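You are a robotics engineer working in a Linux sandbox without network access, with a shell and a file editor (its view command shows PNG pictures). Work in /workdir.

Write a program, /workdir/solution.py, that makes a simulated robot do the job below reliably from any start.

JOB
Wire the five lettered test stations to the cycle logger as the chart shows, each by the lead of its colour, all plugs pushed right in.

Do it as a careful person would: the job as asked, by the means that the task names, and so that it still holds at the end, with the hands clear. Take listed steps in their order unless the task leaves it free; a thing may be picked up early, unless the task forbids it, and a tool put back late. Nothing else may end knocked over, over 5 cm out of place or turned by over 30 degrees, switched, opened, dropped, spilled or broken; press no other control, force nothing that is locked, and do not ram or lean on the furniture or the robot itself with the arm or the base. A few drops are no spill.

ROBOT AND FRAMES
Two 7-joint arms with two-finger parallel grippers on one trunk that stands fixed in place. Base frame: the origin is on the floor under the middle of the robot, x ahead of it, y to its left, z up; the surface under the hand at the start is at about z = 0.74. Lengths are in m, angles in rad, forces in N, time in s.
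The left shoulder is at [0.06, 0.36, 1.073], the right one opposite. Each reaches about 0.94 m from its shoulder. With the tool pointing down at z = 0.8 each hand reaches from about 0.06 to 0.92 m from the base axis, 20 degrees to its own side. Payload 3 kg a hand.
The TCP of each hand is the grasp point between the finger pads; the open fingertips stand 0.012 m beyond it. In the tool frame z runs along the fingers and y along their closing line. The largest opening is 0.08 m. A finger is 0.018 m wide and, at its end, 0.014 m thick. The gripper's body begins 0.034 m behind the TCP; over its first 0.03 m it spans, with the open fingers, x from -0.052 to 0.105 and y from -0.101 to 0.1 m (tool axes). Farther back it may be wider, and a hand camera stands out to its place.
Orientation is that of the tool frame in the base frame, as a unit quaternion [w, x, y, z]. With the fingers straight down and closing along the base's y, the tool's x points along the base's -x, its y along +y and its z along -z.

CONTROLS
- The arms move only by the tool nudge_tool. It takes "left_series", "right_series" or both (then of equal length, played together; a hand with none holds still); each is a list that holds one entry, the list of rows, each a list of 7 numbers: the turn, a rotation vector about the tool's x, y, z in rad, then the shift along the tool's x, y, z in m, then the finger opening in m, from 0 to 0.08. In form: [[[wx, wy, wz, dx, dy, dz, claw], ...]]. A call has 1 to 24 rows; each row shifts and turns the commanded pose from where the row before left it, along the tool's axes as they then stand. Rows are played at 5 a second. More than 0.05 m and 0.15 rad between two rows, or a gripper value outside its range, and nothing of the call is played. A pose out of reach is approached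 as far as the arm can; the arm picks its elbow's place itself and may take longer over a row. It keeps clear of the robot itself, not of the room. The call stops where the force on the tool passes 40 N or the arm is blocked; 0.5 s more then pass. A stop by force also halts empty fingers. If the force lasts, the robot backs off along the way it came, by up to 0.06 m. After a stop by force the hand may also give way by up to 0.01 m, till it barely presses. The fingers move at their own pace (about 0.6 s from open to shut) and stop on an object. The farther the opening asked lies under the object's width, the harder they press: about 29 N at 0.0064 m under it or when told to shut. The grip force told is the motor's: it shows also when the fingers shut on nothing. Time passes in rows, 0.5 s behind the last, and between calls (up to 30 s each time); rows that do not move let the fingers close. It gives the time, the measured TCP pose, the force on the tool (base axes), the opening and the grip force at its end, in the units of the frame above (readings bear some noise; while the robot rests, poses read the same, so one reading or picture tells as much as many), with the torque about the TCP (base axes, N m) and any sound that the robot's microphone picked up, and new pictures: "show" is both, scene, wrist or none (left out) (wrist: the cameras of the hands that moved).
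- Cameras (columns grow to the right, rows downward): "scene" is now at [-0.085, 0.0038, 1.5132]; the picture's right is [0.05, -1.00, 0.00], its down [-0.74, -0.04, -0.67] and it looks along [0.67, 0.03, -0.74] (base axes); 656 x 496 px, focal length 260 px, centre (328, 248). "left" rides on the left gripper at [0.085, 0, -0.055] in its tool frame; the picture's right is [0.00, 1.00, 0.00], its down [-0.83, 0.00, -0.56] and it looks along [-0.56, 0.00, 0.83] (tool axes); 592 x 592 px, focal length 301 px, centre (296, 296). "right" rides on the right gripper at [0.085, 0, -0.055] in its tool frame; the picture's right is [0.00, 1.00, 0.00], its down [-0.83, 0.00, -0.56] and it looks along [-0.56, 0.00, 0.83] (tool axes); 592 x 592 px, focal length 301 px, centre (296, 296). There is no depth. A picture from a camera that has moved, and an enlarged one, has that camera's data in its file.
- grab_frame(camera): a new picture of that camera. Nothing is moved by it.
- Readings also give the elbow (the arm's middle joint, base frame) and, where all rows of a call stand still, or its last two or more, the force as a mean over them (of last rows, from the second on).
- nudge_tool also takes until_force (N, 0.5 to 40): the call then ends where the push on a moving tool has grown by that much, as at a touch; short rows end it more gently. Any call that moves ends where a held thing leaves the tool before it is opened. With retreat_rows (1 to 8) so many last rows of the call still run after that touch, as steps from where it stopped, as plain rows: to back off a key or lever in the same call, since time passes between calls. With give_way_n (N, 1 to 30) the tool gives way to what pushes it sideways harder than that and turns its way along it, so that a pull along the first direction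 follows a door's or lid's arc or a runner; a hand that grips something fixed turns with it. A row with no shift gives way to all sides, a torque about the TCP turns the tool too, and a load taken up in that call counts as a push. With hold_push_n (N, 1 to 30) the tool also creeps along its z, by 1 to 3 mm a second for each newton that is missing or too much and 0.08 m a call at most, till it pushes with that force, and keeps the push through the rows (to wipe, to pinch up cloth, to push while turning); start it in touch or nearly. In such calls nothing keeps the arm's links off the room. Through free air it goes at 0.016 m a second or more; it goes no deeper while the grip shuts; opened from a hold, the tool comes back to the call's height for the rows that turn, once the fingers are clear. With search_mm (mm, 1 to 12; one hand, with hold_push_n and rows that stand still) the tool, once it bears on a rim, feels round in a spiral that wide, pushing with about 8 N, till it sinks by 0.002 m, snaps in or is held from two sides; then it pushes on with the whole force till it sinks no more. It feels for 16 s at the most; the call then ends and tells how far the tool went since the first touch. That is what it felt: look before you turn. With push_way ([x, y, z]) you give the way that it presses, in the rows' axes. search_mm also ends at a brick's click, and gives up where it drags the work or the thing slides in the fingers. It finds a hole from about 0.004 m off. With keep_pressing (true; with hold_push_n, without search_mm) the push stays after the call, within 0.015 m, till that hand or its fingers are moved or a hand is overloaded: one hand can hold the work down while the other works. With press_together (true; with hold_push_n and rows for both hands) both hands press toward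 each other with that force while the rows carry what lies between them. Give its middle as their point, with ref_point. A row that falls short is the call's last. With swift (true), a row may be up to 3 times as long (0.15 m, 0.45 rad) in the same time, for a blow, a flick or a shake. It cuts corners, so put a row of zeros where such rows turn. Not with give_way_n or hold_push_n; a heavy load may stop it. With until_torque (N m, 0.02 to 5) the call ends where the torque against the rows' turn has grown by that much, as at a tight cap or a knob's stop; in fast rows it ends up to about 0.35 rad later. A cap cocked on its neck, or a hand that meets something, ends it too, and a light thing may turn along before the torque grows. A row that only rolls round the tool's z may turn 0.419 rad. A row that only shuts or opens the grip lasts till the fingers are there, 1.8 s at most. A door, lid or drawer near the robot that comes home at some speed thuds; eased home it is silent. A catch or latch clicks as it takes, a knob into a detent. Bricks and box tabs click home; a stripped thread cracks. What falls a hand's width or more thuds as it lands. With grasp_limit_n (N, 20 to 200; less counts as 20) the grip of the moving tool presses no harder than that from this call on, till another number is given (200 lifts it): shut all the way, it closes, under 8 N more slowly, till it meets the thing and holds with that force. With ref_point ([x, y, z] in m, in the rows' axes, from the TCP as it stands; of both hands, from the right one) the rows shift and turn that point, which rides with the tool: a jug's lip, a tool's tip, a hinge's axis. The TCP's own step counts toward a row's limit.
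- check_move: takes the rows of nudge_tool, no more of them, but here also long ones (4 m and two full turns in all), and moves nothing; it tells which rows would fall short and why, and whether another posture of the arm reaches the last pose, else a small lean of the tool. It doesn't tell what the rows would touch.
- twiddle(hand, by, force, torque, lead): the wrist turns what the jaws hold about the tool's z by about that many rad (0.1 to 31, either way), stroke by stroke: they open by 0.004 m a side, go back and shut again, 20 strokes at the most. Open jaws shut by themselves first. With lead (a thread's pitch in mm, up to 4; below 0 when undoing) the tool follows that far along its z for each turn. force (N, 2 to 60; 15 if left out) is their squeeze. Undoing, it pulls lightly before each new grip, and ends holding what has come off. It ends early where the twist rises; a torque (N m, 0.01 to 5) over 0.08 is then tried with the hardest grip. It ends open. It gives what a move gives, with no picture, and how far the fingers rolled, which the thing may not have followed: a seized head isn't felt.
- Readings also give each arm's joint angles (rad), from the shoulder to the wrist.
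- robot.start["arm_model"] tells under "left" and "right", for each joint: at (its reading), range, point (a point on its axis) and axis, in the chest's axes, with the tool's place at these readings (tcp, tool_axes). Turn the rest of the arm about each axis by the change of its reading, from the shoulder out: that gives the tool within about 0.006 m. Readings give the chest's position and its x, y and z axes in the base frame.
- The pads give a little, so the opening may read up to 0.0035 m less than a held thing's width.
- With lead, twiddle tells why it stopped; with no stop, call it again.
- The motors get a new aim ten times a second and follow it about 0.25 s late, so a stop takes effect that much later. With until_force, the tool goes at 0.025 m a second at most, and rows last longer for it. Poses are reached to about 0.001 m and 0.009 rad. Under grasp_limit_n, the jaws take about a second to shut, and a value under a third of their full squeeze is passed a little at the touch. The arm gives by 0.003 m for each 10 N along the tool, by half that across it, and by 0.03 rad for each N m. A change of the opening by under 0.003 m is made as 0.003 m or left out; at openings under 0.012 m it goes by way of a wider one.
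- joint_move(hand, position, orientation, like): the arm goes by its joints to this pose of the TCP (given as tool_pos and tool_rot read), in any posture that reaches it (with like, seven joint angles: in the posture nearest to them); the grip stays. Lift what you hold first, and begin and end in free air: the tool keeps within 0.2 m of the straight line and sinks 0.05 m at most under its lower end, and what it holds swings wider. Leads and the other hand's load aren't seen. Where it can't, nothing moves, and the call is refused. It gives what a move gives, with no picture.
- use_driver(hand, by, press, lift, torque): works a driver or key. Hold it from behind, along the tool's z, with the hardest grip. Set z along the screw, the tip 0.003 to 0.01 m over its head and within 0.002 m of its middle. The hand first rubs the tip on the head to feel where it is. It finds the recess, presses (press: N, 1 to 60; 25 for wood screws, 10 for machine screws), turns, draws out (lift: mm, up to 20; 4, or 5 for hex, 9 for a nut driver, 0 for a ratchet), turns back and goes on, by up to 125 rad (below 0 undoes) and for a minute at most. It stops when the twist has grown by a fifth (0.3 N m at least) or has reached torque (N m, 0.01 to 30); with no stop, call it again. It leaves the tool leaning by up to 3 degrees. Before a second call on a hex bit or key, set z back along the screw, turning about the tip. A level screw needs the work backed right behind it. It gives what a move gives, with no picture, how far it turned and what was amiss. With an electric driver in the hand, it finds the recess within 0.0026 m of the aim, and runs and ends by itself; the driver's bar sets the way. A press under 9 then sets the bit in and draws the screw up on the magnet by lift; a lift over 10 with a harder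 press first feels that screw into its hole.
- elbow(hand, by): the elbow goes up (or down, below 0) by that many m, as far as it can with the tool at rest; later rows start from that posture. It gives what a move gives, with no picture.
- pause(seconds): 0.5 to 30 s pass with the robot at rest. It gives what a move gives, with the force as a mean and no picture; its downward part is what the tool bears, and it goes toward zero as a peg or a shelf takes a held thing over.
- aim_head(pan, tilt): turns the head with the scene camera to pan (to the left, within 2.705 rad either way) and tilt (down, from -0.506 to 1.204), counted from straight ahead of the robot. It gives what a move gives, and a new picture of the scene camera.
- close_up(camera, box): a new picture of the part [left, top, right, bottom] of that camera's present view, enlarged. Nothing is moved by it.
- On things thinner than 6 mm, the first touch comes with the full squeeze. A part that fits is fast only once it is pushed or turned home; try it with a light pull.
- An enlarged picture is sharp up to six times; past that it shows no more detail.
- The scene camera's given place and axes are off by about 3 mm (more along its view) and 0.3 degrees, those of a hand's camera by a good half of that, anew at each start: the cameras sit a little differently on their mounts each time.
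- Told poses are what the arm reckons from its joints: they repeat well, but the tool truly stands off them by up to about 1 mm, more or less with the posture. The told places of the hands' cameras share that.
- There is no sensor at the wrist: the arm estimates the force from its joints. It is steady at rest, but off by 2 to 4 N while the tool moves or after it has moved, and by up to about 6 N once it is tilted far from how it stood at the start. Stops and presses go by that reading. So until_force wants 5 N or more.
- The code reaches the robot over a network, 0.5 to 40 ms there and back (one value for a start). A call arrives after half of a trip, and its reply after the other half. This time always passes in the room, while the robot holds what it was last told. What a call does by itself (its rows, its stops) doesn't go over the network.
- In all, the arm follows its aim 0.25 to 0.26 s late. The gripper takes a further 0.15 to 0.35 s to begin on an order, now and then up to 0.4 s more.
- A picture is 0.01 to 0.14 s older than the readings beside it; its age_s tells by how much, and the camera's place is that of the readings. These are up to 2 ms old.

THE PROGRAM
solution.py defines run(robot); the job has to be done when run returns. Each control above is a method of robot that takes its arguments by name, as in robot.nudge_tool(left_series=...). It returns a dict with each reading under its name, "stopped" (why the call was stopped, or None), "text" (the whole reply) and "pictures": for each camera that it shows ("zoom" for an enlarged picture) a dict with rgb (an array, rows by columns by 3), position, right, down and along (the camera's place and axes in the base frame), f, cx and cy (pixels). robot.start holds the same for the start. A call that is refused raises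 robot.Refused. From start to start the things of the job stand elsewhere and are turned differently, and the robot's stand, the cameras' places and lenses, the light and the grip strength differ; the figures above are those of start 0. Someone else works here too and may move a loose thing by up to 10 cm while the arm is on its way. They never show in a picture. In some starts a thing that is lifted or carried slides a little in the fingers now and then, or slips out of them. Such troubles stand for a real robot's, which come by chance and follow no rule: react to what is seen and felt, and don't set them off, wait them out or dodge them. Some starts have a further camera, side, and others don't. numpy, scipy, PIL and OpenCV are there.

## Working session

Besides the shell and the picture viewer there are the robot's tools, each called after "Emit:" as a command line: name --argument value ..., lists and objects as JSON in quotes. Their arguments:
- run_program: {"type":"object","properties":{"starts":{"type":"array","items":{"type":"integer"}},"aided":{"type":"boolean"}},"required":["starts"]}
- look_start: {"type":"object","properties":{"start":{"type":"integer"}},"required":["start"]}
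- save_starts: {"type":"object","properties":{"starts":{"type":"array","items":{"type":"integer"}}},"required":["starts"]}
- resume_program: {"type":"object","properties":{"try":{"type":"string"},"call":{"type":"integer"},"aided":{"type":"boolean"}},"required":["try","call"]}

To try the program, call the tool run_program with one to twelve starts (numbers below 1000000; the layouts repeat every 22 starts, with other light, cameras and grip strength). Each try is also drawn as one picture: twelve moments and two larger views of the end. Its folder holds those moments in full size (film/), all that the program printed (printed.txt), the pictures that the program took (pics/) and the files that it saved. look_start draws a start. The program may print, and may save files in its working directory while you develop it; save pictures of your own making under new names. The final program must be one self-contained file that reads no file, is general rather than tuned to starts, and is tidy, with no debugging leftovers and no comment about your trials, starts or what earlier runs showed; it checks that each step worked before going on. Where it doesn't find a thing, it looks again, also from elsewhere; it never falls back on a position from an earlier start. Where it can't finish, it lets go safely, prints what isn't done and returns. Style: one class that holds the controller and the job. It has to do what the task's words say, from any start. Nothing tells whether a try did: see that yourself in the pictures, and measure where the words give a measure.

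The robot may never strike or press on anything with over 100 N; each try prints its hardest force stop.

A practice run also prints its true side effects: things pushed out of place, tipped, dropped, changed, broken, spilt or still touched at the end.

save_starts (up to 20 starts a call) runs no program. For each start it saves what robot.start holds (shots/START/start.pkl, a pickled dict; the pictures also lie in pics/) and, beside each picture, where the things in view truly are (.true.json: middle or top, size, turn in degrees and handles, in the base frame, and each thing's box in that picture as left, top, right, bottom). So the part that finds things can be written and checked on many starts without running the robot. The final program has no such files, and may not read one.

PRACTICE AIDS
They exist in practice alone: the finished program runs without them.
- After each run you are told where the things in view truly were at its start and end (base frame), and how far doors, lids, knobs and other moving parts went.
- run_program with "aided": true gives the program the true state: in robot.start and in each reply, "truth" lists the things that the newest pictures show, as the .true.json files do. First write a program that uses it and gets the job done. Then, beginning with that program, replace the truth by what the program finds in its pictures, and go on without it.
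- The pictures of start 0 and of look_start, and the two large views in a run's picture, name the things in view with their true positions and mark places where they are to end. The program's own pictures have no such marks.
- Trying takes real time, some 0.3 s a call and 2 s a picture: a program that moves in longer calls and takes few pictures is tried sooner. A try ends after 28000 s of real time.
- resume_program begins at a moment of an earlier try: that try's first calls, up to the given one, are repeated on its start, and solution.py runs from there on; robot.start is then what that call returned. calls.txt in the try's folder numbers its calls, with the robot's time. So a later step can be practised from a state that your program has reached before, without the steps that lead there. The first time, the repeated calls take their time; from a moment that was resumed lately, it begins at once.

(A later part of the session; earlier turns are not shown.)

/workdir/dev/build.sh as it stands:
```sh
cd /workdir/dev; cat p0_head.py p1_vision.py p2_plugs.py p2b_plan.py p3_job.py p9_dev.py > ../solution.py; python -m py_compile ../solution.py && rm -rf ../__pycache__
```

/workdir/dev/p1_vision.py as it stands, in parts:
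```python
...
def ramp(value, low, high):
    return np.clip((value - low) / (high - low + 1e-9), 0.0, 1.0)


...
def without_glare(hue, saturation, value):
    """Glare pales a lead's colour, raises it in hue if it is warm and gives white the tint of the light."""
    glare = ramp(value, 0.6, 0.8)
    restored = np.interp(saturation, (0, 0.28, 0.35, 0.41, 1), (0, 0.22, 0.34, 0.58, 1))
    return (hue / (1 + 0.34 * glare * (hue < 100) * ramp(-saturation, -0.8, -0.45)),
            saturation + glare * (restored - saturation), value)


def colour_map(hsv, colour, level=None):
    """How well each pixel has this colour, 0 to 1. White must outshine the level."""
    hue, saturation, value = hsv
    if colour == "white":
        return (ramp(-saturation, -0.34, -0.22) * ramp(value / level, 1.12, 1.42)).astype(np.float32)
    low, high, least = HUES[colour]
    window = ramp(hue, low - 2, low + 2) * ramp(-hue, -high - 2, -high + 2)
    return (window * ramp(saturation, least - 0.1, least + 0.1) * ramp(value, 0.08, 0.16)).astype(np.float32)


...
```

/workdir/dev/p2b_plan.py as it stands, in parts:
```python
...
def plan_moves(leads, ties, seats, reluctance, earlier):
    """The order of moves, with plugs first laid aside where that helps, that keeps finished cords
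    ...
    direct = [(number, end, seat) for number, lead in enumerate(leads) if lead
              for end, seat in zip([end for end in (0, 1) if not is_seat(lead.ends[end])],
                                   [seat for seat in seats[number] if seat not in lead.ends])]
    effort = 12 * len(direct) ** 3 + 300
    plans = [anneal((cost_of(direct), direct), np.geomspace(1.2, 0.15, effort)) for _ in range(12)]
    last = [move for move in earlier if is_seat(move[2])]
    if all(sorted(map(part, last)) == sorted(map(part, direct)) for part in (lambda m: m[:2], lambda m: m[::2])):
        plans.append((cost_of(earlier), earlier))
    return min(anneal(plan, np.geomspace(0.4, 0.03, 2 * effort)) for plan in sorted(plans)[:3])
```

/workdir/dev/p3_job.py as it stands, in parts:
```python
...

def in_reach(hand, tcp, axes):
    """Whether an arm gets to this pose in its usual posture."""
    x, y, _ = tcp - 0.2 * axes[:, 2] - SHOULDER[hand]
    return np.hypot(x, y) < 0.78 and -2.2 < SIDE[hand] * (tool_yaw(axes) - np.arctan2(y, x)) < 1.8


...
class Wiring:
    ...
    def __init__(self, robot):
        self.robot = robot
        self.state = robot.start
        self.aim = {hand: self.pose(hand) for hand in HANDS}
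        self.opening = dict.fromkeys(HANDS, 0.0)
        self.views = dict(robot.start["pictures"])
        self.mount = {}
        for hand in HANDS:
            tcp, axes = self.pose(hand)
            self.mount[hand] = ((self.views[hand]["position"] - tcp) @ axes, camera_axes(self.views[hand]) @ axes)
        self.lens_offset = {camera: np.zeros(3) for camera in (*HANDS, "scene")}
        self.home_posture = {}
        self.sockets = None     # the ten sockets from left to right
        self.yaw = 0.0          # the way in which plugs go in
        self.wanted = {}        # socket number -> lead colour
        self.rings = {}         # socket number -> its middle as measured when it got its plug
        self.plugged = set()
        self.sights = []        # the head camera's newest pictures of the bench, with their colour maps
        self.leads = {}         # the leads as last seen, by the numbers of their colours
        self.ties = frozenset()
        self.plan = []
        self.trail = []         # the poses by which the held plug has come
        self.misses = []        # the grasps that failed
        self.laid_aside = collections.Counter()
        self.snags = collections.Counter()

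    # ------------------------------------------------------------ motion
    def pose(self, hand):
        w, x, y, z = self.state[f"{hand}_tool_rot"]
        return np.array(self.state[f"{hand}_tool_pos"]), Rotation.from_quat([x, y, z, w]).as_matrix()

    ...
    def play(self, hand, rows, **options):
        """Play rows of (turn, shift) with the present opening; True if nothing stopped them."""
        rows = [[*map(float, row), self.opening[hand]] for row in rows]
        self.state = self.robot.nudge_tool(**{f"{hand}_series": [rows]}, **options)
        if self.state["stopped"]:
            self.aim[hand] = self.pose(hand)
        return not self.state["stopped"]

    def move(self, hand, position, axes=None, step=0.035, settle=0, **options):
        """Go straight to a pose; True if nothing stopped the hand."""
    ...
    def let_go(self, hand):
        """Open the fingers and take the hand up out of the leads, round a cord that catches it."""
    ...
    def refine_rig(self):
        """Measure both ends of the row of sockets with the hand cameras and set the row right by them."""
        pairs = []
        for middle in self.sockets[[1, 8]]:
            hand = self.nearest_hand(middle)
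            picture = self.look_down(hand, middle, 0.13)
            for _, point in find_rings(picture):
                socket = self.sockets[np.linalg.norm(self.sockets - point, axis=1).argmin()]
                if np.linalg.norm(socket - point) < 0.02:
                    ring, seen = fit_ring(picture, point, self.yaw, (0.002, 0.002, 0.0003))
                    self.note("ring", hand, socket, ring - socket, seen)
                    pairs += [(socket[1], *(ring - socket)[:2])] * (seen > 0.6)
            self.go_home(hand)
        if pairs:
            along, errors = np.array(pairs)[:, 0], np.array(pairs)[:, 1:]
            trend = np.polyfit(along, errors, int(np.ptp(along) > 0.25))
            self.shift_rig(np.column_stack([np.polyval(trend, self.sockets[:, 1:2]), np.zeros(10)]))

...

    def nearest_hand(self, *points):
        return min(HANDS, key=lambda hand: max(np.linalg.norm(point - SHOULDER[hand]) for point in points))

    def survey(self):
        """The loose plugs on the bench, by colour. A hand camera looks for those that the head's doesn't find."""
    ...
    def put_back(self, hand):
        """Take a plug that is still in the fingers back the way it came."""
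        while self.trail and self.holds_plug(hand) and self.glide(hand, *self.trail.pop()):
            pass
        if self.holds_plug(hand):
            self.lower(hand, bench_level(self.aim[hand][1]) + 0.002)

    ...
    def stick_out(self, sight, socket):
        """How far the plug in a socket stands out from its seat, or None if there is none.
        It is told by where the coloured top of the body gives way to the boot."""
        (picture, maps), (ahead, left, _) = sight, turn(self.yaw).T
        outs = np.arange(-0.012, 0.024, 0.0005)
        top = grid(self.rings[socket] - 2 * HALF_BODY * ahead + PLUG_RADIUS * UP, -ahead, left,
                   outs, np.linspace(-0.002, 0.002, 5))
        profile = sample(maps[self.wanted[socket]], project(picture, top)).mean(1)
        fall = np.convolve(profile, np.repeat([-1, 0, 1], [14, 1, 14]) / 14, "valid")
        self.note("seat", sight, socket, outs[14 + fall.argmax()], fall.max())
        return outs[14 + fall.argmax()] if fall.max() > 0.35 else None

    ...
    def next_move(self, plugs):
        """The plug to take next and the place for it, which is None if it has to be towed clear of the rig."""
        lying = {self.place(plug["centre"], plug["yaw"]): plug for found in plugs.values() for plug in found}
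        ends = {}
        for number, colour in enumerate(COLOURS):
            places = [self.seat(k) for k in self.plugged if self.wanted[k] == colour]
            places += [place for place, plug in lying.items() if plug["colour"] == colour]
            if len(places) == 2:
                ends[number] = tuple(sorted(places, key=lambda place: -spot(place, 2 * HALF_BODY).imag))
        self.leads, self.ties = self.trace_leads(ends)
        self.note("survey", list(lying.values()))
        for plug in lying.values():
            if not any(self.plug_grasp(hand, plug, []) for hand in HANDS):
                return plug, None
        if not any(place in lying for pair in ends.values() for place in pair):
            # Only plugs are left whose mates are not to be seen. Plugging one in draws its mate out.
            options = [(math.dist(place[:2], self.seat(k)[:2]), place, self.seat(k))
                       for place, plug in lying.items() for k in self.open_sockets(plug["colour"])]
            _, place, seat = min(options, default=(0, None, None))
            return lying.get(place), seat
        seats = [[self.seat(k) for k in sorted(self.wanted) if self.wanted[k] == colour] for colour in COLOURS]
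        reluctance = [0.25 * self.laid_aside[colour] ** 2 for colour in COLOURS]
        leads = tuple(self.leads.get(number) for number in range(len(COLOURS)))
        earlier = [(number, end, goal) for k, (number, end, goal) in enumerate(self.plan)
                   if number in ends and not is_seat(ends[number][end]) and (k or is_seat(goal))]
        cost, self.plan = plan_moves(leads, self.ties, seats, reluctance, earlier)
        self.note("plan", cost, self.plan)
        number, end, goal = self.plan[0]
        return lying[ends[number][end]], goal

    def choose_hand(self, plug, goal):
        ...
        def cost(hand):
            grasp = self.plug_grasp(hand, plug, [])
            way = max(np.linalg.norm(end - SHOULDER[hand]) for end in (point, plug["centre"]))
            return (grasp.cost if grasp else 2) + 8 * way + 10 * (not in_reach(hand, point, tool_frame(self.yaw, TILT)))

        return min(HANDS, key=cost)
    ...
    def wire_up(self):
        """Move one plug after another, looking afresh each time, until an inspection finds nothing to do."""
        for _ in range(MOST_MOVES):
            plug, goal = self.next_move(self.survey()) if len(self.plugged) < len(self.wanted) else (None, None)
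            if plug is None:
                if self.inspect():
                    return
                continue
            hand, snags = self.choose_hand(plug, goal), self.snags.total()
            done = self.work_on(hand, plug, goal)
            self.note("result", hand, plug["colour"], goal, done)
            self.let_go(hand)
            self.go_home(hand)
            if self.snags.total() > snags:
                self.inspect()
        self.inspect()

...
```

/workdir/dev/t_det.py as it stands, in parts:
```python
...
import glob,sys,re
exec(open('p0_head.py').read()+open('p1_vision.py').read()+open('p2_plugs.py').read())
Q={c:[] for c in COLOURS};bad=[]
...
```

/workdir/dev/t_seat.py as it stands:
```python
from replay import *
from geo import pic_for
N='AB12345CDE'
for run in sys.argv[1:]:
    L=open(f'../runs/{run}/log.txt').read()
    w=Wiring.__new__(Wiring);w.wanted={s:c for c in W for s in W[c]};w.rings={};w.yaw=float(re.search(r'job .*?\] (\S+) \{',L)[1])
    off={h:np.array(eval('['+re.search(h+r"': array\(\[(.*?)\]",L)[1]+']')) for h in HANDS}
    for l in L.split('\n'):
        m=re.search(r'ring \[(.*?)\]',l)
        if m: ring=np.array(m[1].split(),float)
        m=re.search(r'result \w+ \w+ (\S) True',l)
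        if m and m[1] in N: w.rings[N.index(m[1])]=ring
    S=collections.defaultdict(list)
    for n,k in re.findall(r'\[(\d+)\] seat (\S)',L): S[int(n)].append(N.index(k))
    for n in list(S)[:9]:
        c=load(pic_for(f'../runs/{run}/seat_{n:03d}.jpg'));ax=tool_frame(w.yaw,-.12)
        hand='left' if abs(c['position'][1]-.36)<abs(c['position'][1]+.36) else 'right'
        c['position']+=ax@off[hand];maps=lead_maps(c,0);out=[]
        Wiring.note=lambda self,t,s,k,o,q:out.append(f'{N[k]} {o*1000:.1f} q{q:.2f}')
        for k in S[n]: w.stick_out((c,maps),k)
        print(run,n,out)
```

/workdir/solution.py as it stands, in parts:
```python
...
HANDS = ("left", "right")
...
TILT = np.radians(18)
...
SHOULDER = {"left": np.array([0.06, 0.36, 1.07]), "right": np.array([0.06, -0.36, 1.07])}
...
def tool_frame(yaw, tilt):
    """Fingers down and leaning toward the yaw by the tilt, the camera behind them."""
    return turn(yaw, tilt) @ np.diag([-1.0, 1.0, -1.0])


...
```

View /workdir/dev/m1.png

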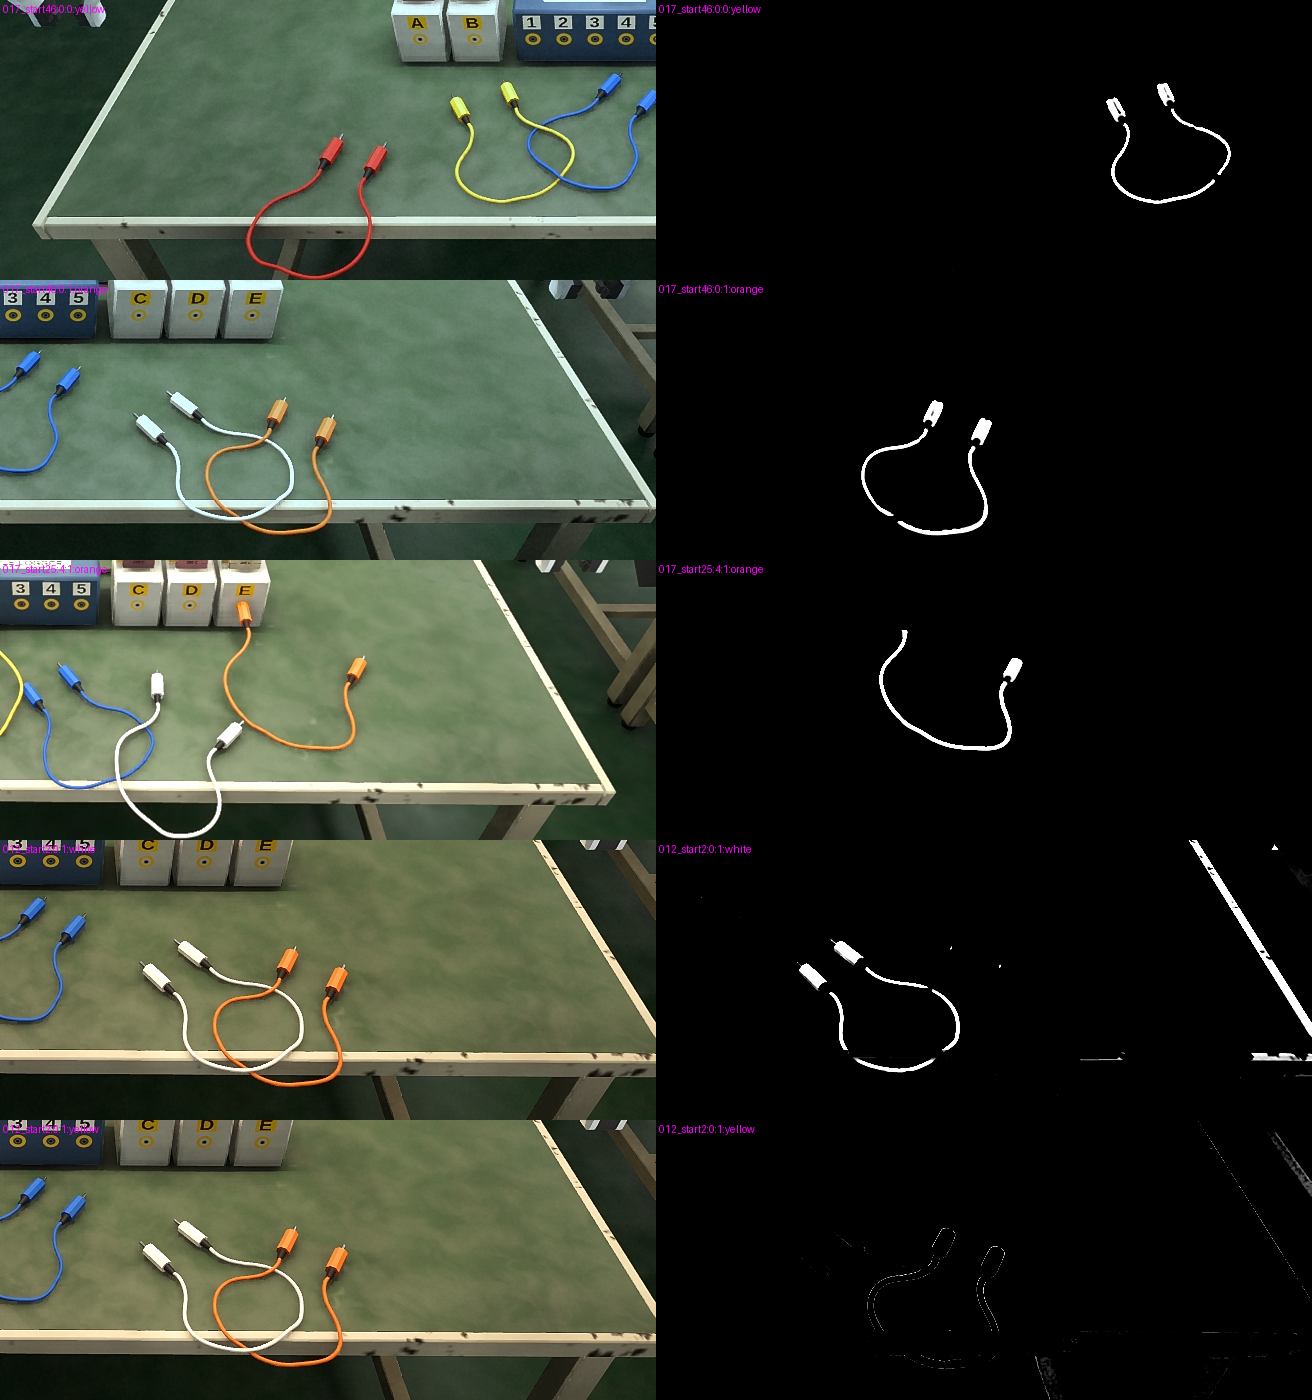

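```bash
cd /workdir/dev; python - <<'EOF'
def rep(s,a,b):
    assert s.count(a)==1,a
    return s.replace(a,b)
s=open('p1_vision.py').read()
a=s.index('    glare = ramp(value, 0.6, 0.8)');b=s.index('def colour_map')
s=s[:a]+'''    glare, pale = ramp(value, 0.6, 0.8), ramp(-saturation, -0.8, -0.45)
    true_hue = np.where(hue < 110, np.minimum(hue / (1 + 0.34 * pale), 58), hue)
    true_saturation = np.interp(saturation, (0, 0.28, 0.35, 0.41, 1), (0, 0.22, 0.34, 0.58, 1))
    return hue + glare * (true_hue - hue), saturation + glare * (true_saturation - saturation), value


'''+s[b:]
open('p1_vision.py','w').write(s)
s=open('p3_job.py').read()
s=rep(s,'''                self.aim[hand] = self.pose(hand)
                self.let_go(hand)
''','''                self.aim[hand] = self.pose(hand)
                self.put_back(hand)
                self.let_go(hand)
''')
open('p3_job.py','w').write(s)
EOF
python t_head.py 2 017_start46 017_start25 015_start23 012_start2 012_start5 012_start9 016_start31 017_start47 017_start48; python t_det.py 017 4; python t_seat.py 017_start46 017_start25 | cut -c1-90
cat > final.sh <<'EOF'
cd /workdir/dev; cat p0_head.py p1_vision.py p2_plugs.py p2b_plan.py p3_job.py | grep -v '^ *self\.note(' > ../solution.py; python -m py_compile ../solution.py && rm -rf ../__pycache__; grep -n "note" ../solution.py
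EOF
bash final.sh; wc -l ../solution.py; python - <<'EOF'
# names that are defined but never used
import ast,re
src=open('/workdir/solution.py').read();t=ast.parse(src)
names=[n.name for n in ast.walk(t) if isinstance(n,ast.FunctionDef)]+[x.id for n in t.body if isinstance(n,ast.Assign) for x in ast.walk(n.targets[0]) if isinstance(x,ast.Name)]+[a.asname or a.name for n in t.body if isinstance(n,(ast.Import,ast.ImportFrom)) for a in n.names]
print([n for n in names if len(re.findall(r'\b'+n+r'\b',src))<2])
for f in ast.walk(t):
    if isinstance(f,ast.FunctionDef):
        st={x.id for x in ast.walk(f) if isinstance(x,ast.Name) and isinstance(x.ctx,ast.Store)}|{a.arg for a in f.args.args};ld={x.id for x in ast.walk(f) if isinstance(x,ast.Name) and isinstance(x.ctx,ast.Load)}
        if st-ld-{'_'}: print(f.name,st-ld)
EOF
```

```text
miss 012_start2 0 yellow 0.670 0.099
183 1
red 36 [0.75 0.77 0.84]
orange 36 [0.53 0.7  0.78]
yellow 36 [0.71 0.71 0.77]
blue 37 [0.73 0.75 0.8 ]
white 37 [0.66 0.67 0.76]
red 5 [0.97 0.97 0.97]
orange 12 [0.84 0.93 0.95]
yellow 7 [0.94 0.94 0.95]
blue 8 [0.93 0.93 0.94]
white 8 [0.84 0.87 0.94]
[]
017_start46 480 ['A -1.0 q1.00', 'B -1.0 q0.99', '1 -4.5 q0.99']
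017_start46 483 ['2 -3.5 q0.99', '3 -3.0 q0.99', '4 -4.0 q0.98']
017_start46 486 ['5 -2.5 q1.00', 'C -1.0 q1.00']
017_start46 489 ['D -2.0 q0.98', 'E -1.0 q0.99']
017_start25 423 ['A -0.5 q0.98', 'B -0.5 q1.00', '1 -1.5 q1.00']
017_start25 426 ['2 -1.0 q0.82', '3 -2.0 q1.00', '4 -2.0 q0.97']
017_start25 428 ['2 -1.5 q0.99']
017_start25 431 ['5 -0.5 q0.78', 'C -1.0 q1.00']
017_start25 433 ['5 -0.5 q0.94']
017_start25 436 ['D -1.5 q1.00', 'E -1.0 q0.99']
017_start25 456 ['A 0.0 q0.98', 'B -0.5 q0.99', '1 -1.5 q1.00']
017_start25 459 ['2 -1.0 q0.51', '3 -2.0 q0.99', '4 -2.0 q0.95']
017_start25 461 ['2 -1.0 q0.98']
1628 ../solution.py
['__init__']
nearest_hand {'self'}
next_move {'cost', '_'}
wire_up {'_', 'done'}
```

```bash
cd /workdir/dev; python - <<'EOF'
def rep(s,a,b,n=1):
    assert s.count(a)==n,(a,s.count(a))
    return s.replace(a,b)
s=open('p3_job.py').read()
s=rep(s,'outs, np.linspace(-0.002, 0.002, 5))','outs, np.linspace(-0.0045, 0.0045, 7))')
s=rep(s,'''    def nearest_hand(self, *points):
        return min(HANDS, key=lambda hand: max(np.linalg.norm(point - SHOULDER[hand]) for point in points))

''','')
s=rep(s,'self.nearest_hand(','nearest_hand(',3)
s=rep(s,'''def in_reach(hand''','''def nearest_hand(point):
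    return min(HANDS, key=lambda hand: np.linalg.norm(point - SHOULDER[hand]))


def in_reach(hand''')
s=rep(s,'''        self.laid_aside = collections.Counter()
        self.snags = collections.Counter()
''','''        self.laid_aside = collections.Counter()     # by colour
        self.snags = collections.Counter()          # by colour
        self.failures = collections.Counter()       # by hand and colour
''')
s=rep(s,'''            return (grasp.cost if grasp else 2) + 8 * way + 10 * (not in_reach(hand, point, tool_frame(self.yaw, TILT)))
''','''            return ((grasp.cost if grasp else 2) + 8 * way + 0.5 * self.failures[hand, plug["colour"]]
                    + 10 * (not in_reach(hand, point, tool_frame(self.yaw, TILT))))
''')
s=rep(s,'''            self.note("result", hand, plug["colour"], goal, done)
''','''            self.note("result", hand, plug["colour"], goal, done)
            self.failures[hand, plug["colour"]] += not done
''')
s=rep(s,'''        cost, self.plan = plan_moves(leads, self.ties, seats, reluctance, earlier)
        self.note("plan", cost, self.plan)
''','''        self.plan = plan_moves(leads, self.ties, seats, reluctance, earlier)
        self.note("plan", 0, self.plan)
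''')
open('p3_job.py','w').write(s)
s=open('p2b_plan.py').read()
s=rep(s,'for plan in sorted(plans)[:3])','for plan in sorted(plans)[:3])[1]')
open('p2b_plan.py','w').write(s)
EOF
python t_seat.py 017_start46 017_start25 015_start23 017_start44| cut -c1-90 | awk '{printf "%s | ", $0}' | sed 's/01[57]_start//g'; bash final.sh; sed -n '/^# -* hand shape/,/def play/p' ../solution.py | tail -62;  sed -n '/# -* the job/,$p' ../solution.py
```

```text
46 480 ['A -1.0 q1.00', 'B -1.0 q0.99', '1 -4.0 q0.99'] | 46 483 ['2 -3.0 q0.92', '3 -3.0 q0.91', '4 -3.5 q0.89'] | 46 486 ['5 -2.5 q0.96', 'C -1.0 q0.99'] | 46 489 ['D -1.0 q0.96', 'E -1.0 q0.99'] | 25 423 ['A -0.5 q0.99', 'B -0.5 q1.00', '1 -1.5 q1.00'] | 25 426 ['2 -1.5 q0.91', '3 -2.0 q1.00', '4 -2.0 q0.98'] | 25 428 ['2 -1.5 q0.99'] | 25 431 ['5 -0.5 q0.88', 'C -1.0 q0.99'] | 25 433 ['5 -0.5 q0.96'] | 25 436 ['D -1.5 q0.99', 'E -1.0 q0.99'] | 25 456 ['A -0.5 q0.99', 'B -0.5 q0.99', '1 -1.5 q1.00'] | 25 459 ['2 -1.5 q0.75', '3 -2.0 q0.99', '4 -2.5 q0.98'] | 25 461 ['2 -1.0 q0.99'] | 23 369 ['A -1.0 q0.99', 'B -1.0 q1.00', '1 -2.5 q1.00'] | 23 372 ['2 -1.5 q0.96', '3 -2.5 q0.98', '4 -2.5 q0.98'] | 23 374 ['2 -1.5 q0.95', '3 -2.0 q0.97', '4 -2.5 q0.99'] | 23 424 ['5 -2.5 q0.98', 'C -1.0 q0.99'] | 23 427 ['D -2.0 q0.98', 'E -1.0 q0.99'] | 23 430 ['A -0.5 q0.99', 'B -0.5 q0.99', '1 -2.0 q1.00'] | 23 432 ['B 0.0 q0.99', '1 -1.5 q0.99'] | 23 448 ['2 -1.5 q0.97', '3 -2.5 q0.98', '4 -2.5 q0.99'] | 23 450 ['2 -1.0 q0.96', '3 -2.0 q0.97', '4 -2.0 q0.91'] | 44 387 ['A -1.0 q0.99', 'B -1.0 q0.99', '1 -1.5 q1.00'] | 44 390 ['2 -2.5 q0.99', '3 -2.0 q0.99', '4 -2.0 q0.99'] | 44 394 ['5 -1.5 q0.97', 'C 0.0 q0.94'] | 44 397 ['D -1.0 q0.99', 'E -1.0 q1.00'] | 

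def nearest_hand(point):
    return min(HANDS, key=lambda hand: np.linalg.norm(point - SHOULDER[hand]))


def in_reach(hand, tcp, axes):
    """Whether an arm gets to this pose in its usual posture."""
    x, y, _ = tcp - 0.2 * axes[:, 2] - SHOULDER[hand]
    return np.hypot(x, y) < 0.78 and -2.2 < SIDE[hand] * (tool_yaw(axes) - np.arctan2(y, x)) < 1.8


# A way to take hold of a lead. behind is how far behind the middle of the plug the fingers are,
# yaw the way in which the lead runs toward the plug once they have shut on it.
Grasp = collections.namedtuple("Grasp", "cost tcp axes opening behind yaw")


# ---------------------------------------------------------------- the robot and its job

class Wiring:
    """Drives the two arms and does the wiring job."""

    def __init__(self, robot):
        self.robot = robot
        self.state = robot.start
        self.aim = {hand: self.pose(hand) for hand in HANDS}
        self.opening = dict.fromkeys(HANDS, 0.0)
        self.views = dict(robot.start["pictures"])
        self.mount = {}
        for hand in HANDS:
            tcp, axes = self.pose(hand)
            self.mount[hand] = ((self.views[hand]["position"] - tcp) @ axes, camera_axes(self.views[hand]) @ axes)
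        self.lens_offset = {camera: np.zeros(3) for camera in (*HANDS, "scene")}
        self.home_posture = {}
        self.sockets = None     # the ten sockets from left to right
        self.yaw = 0.0          # the way in which plugs go in
        self.wanted = {}        # socket number -> lead colour
        self.rings = {}         # socket number -> its middle as measured when it got its plug
        self.plugged = set()
        self.sights = []        # the head camera's newest pictures of the bench, with their colour maps
        self.leads = {}         # the leads as last seen, by the numbers of their colours
        self.ties = frozenset()
        self.plan = []
        self.trail = []         # the poses by which the held plug has come
        self.misses = []        # the grasps that failed
        self.laid_aside = collections.Counter()     # by colour
        self.snags = collections.Counter()          # by colour
        self.failures = collections.Counter()       # by hand and colour

    # ------------------------------------------------------------ motion

    def pose(self, hand):
        w, x, y, z = self.state[f"{hand}_tool_rot"]
        return np.array(self.state[f"{hand}_tool_pos"]), Rotation.from_quat([x, y, z, w]).as_matrix()

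    def force(self, hand):
        return np.array(self.state[f"{hand}_wrist_force"])

    def gap(self, hand):
        return self.state[f"{hand}_finger_gap"]

    def play(self, hand, rows, **options):
    # ------------------------------------------------------------ the job

    def next_move(self, plugs):
        """The plug to take next and the place for it, which is None if it has to be towed clear of the rig."""
        lying = {self.place(plug["centre"], plug["yaw"]): plug for found in plugs.values() for plug in found}
        ends = {}
        for number, colour in enumerate(COLOURS):
            places = [self.seat(k) for k in self.plugged if self.wanted[k] == colour]
            places += [place for place, plug in lying.items() if plug["colour"] == colour]
            if len(places) == 2:
                ends[number] = tuple(sorted(places, key=lambda place: -spot(place, 2 * HALF_BODY).imag))
        self.leads, self.ties = self.trace_leads(ends)
        for plug in lying.values():
            if not any(self.plug_grasp(hand, plug, []) for hand in HANDS):
                return plug, None
        if not any(place in lying for pair in ends.values() for place in pair):
            # Only plugs are left whose mates are not to be seen. Plugging one in draws its mate out.
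            options = [(math.dist(place[:2], self.seat(k)[:2]), place, self.seat(k))
                       for place, plug in lying.items() for k in self.open_sockets(plug["colour"])]
            _, place, seat = min(options, default=(0, None, None))
            return lying.get(place), seat
        seats = [[self.seat(k) for k in sorted(self.wanted) if self.wanted[k] == colour] for colour in COLOURS]
        reluctance = [0.25 * self.laid_aside[colour] ** 2 for colour in COLOURS]
        leads = tuple(self.leads.get(number) for number in range(len(COLOURS)))
        earlier = [(number, end, goal) for k, (number, end, goal) in enumerate(self.plan)
                   if number in ends and not is_seat(ends[number][end]) and (k or is_seat(goal))]
        self.plan = plan_moves(leads, self.ties, seats, reluctance, earlier)
        number, end, goal = self.plan[0]
        return lying[ends[number][end]], goal

    def choose_hand(self, plug, goal):
        """The hand that takes a plug most easily and reaches its goal."""
        point = self.on_bench(spot(goal)) if goal else plug["centre"]

        def cost(hand):
            grasp = self.plug_grasp(hand, plug, [])
            way = max(np.linalg.norm(end - SHOULDER[hand]) for end in (point, plug["centre"]))
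            return ((grasp.cost if grasp else 2) + 8 * way + 0.5 * self.failures[hand, plug["colour"]]
                    + 10 * (not in_reach(hand, point, tool_frame(self.yaw, TILT))))

        return min(HANDS, key=cost)

    def work_on(self, hand, plug, goal):
        """Take one plug to its goal, or else draw it to where it can be taken; True if that worked."""
        colour = plug["colour"]
        plug, sight = self.sight_plug(hand, plug)
        if plug is None:
            return False
        if goal is None or goal[0] == TOWED_X:
            uppers = [self.leads[tie.upper] for tie in self.ties if COLOURS[tie.lower] == colour]
            return self.tow(hand, plug, sight, uppers)
        grasp = self.plug_grasp(hand, plug, [sight])
        if not grasp or grasp.cost > 3:
            return self.tow(hand, plug, sight)
        if not self.take(hand, grasp):
            return False
        tcp, axes = self.pose(hand)
        held = ((plug["centre"] - tcp) @ axes * [1, 0, 1], axes.T @ turn(tool_yaw(axes)))
        if is_seat(goal):
            socket = next(k for k in self.wanted if self.seat(k) == goal)
            done = (self.carry(hand, plug, sight, *self.tool_for(held, self.rig_point(socket, -0.03)))
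                    and self.plug_in(hand, held, socket))
        else:
            self.laid_aside[colour] += 1
            axes = turn(self.yaw + goal[2] - tool_yaw(axes)) @ axes
            tcp = np.array([*(self.on_bench(spot(goal)) - axes @ held[0])[:2], TABLE_Z + 0.035])
            done = self.carry(hand, plug, sight, tcp, axes) and self.lower(hand, bench_level(axes) + 0.002)
        if not done:
            self.put_back(hand)
        return done

    def wire_up(self):
        """Move one plug after another, looking afresh each time, until an inspection finds nothing to do."""
        for _ in range(MOST_MOVES):
            plug, goal = self.next_move(self.survey()) if len(self.plugged) < len(self.wanted) else (None, None)
            if plug is None:
                if self.inspect():
                    return
                continue
            hand, snags = self.choose_hand(plug, goal), self.snags.total()
            done = self.work_on(hand, plug, goal)
            self.failures[hand, plug["colour"]] += not done
            self.let_go(hand)
            self.go_home(hand)
            if self.snags.total() > snags:
                self.inspect()
        self.inspect()

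    def do_job(self):
        try:
            for hand in HANDS:
                self.go_home(hand)
                self.calibrate(hand)
            if self.read_job():
                self.refine_rig()
                self.wire_up()
        except self.robot.Refused as refusal:
            print(f"The robot refused a call: {refusal}")
            for hand in HANDS:
                self.aim[hand] = self.pose(hand)
                self.put_back(hand)
                self.let_go(hand)
        if not self.wanted:
            print("Not done: nothing is wired, as the sockets and the chart could not be read.")
        for socket in sorted(self.wanted.keys() - self.plugged):
            print(f"Not done: the {self.wanted[socket]} lead is not in socket {socket + 1} from the left.")


def run(robot):
    Wiring(robot).do_job()
```

```bash
cd /workdir/dev; cp ../solution.py old/v5_final.py; md5sum ../solution.py
```

```text
ca8edec9dcd443ad07591a4ff0abef37  ../solution.py
```

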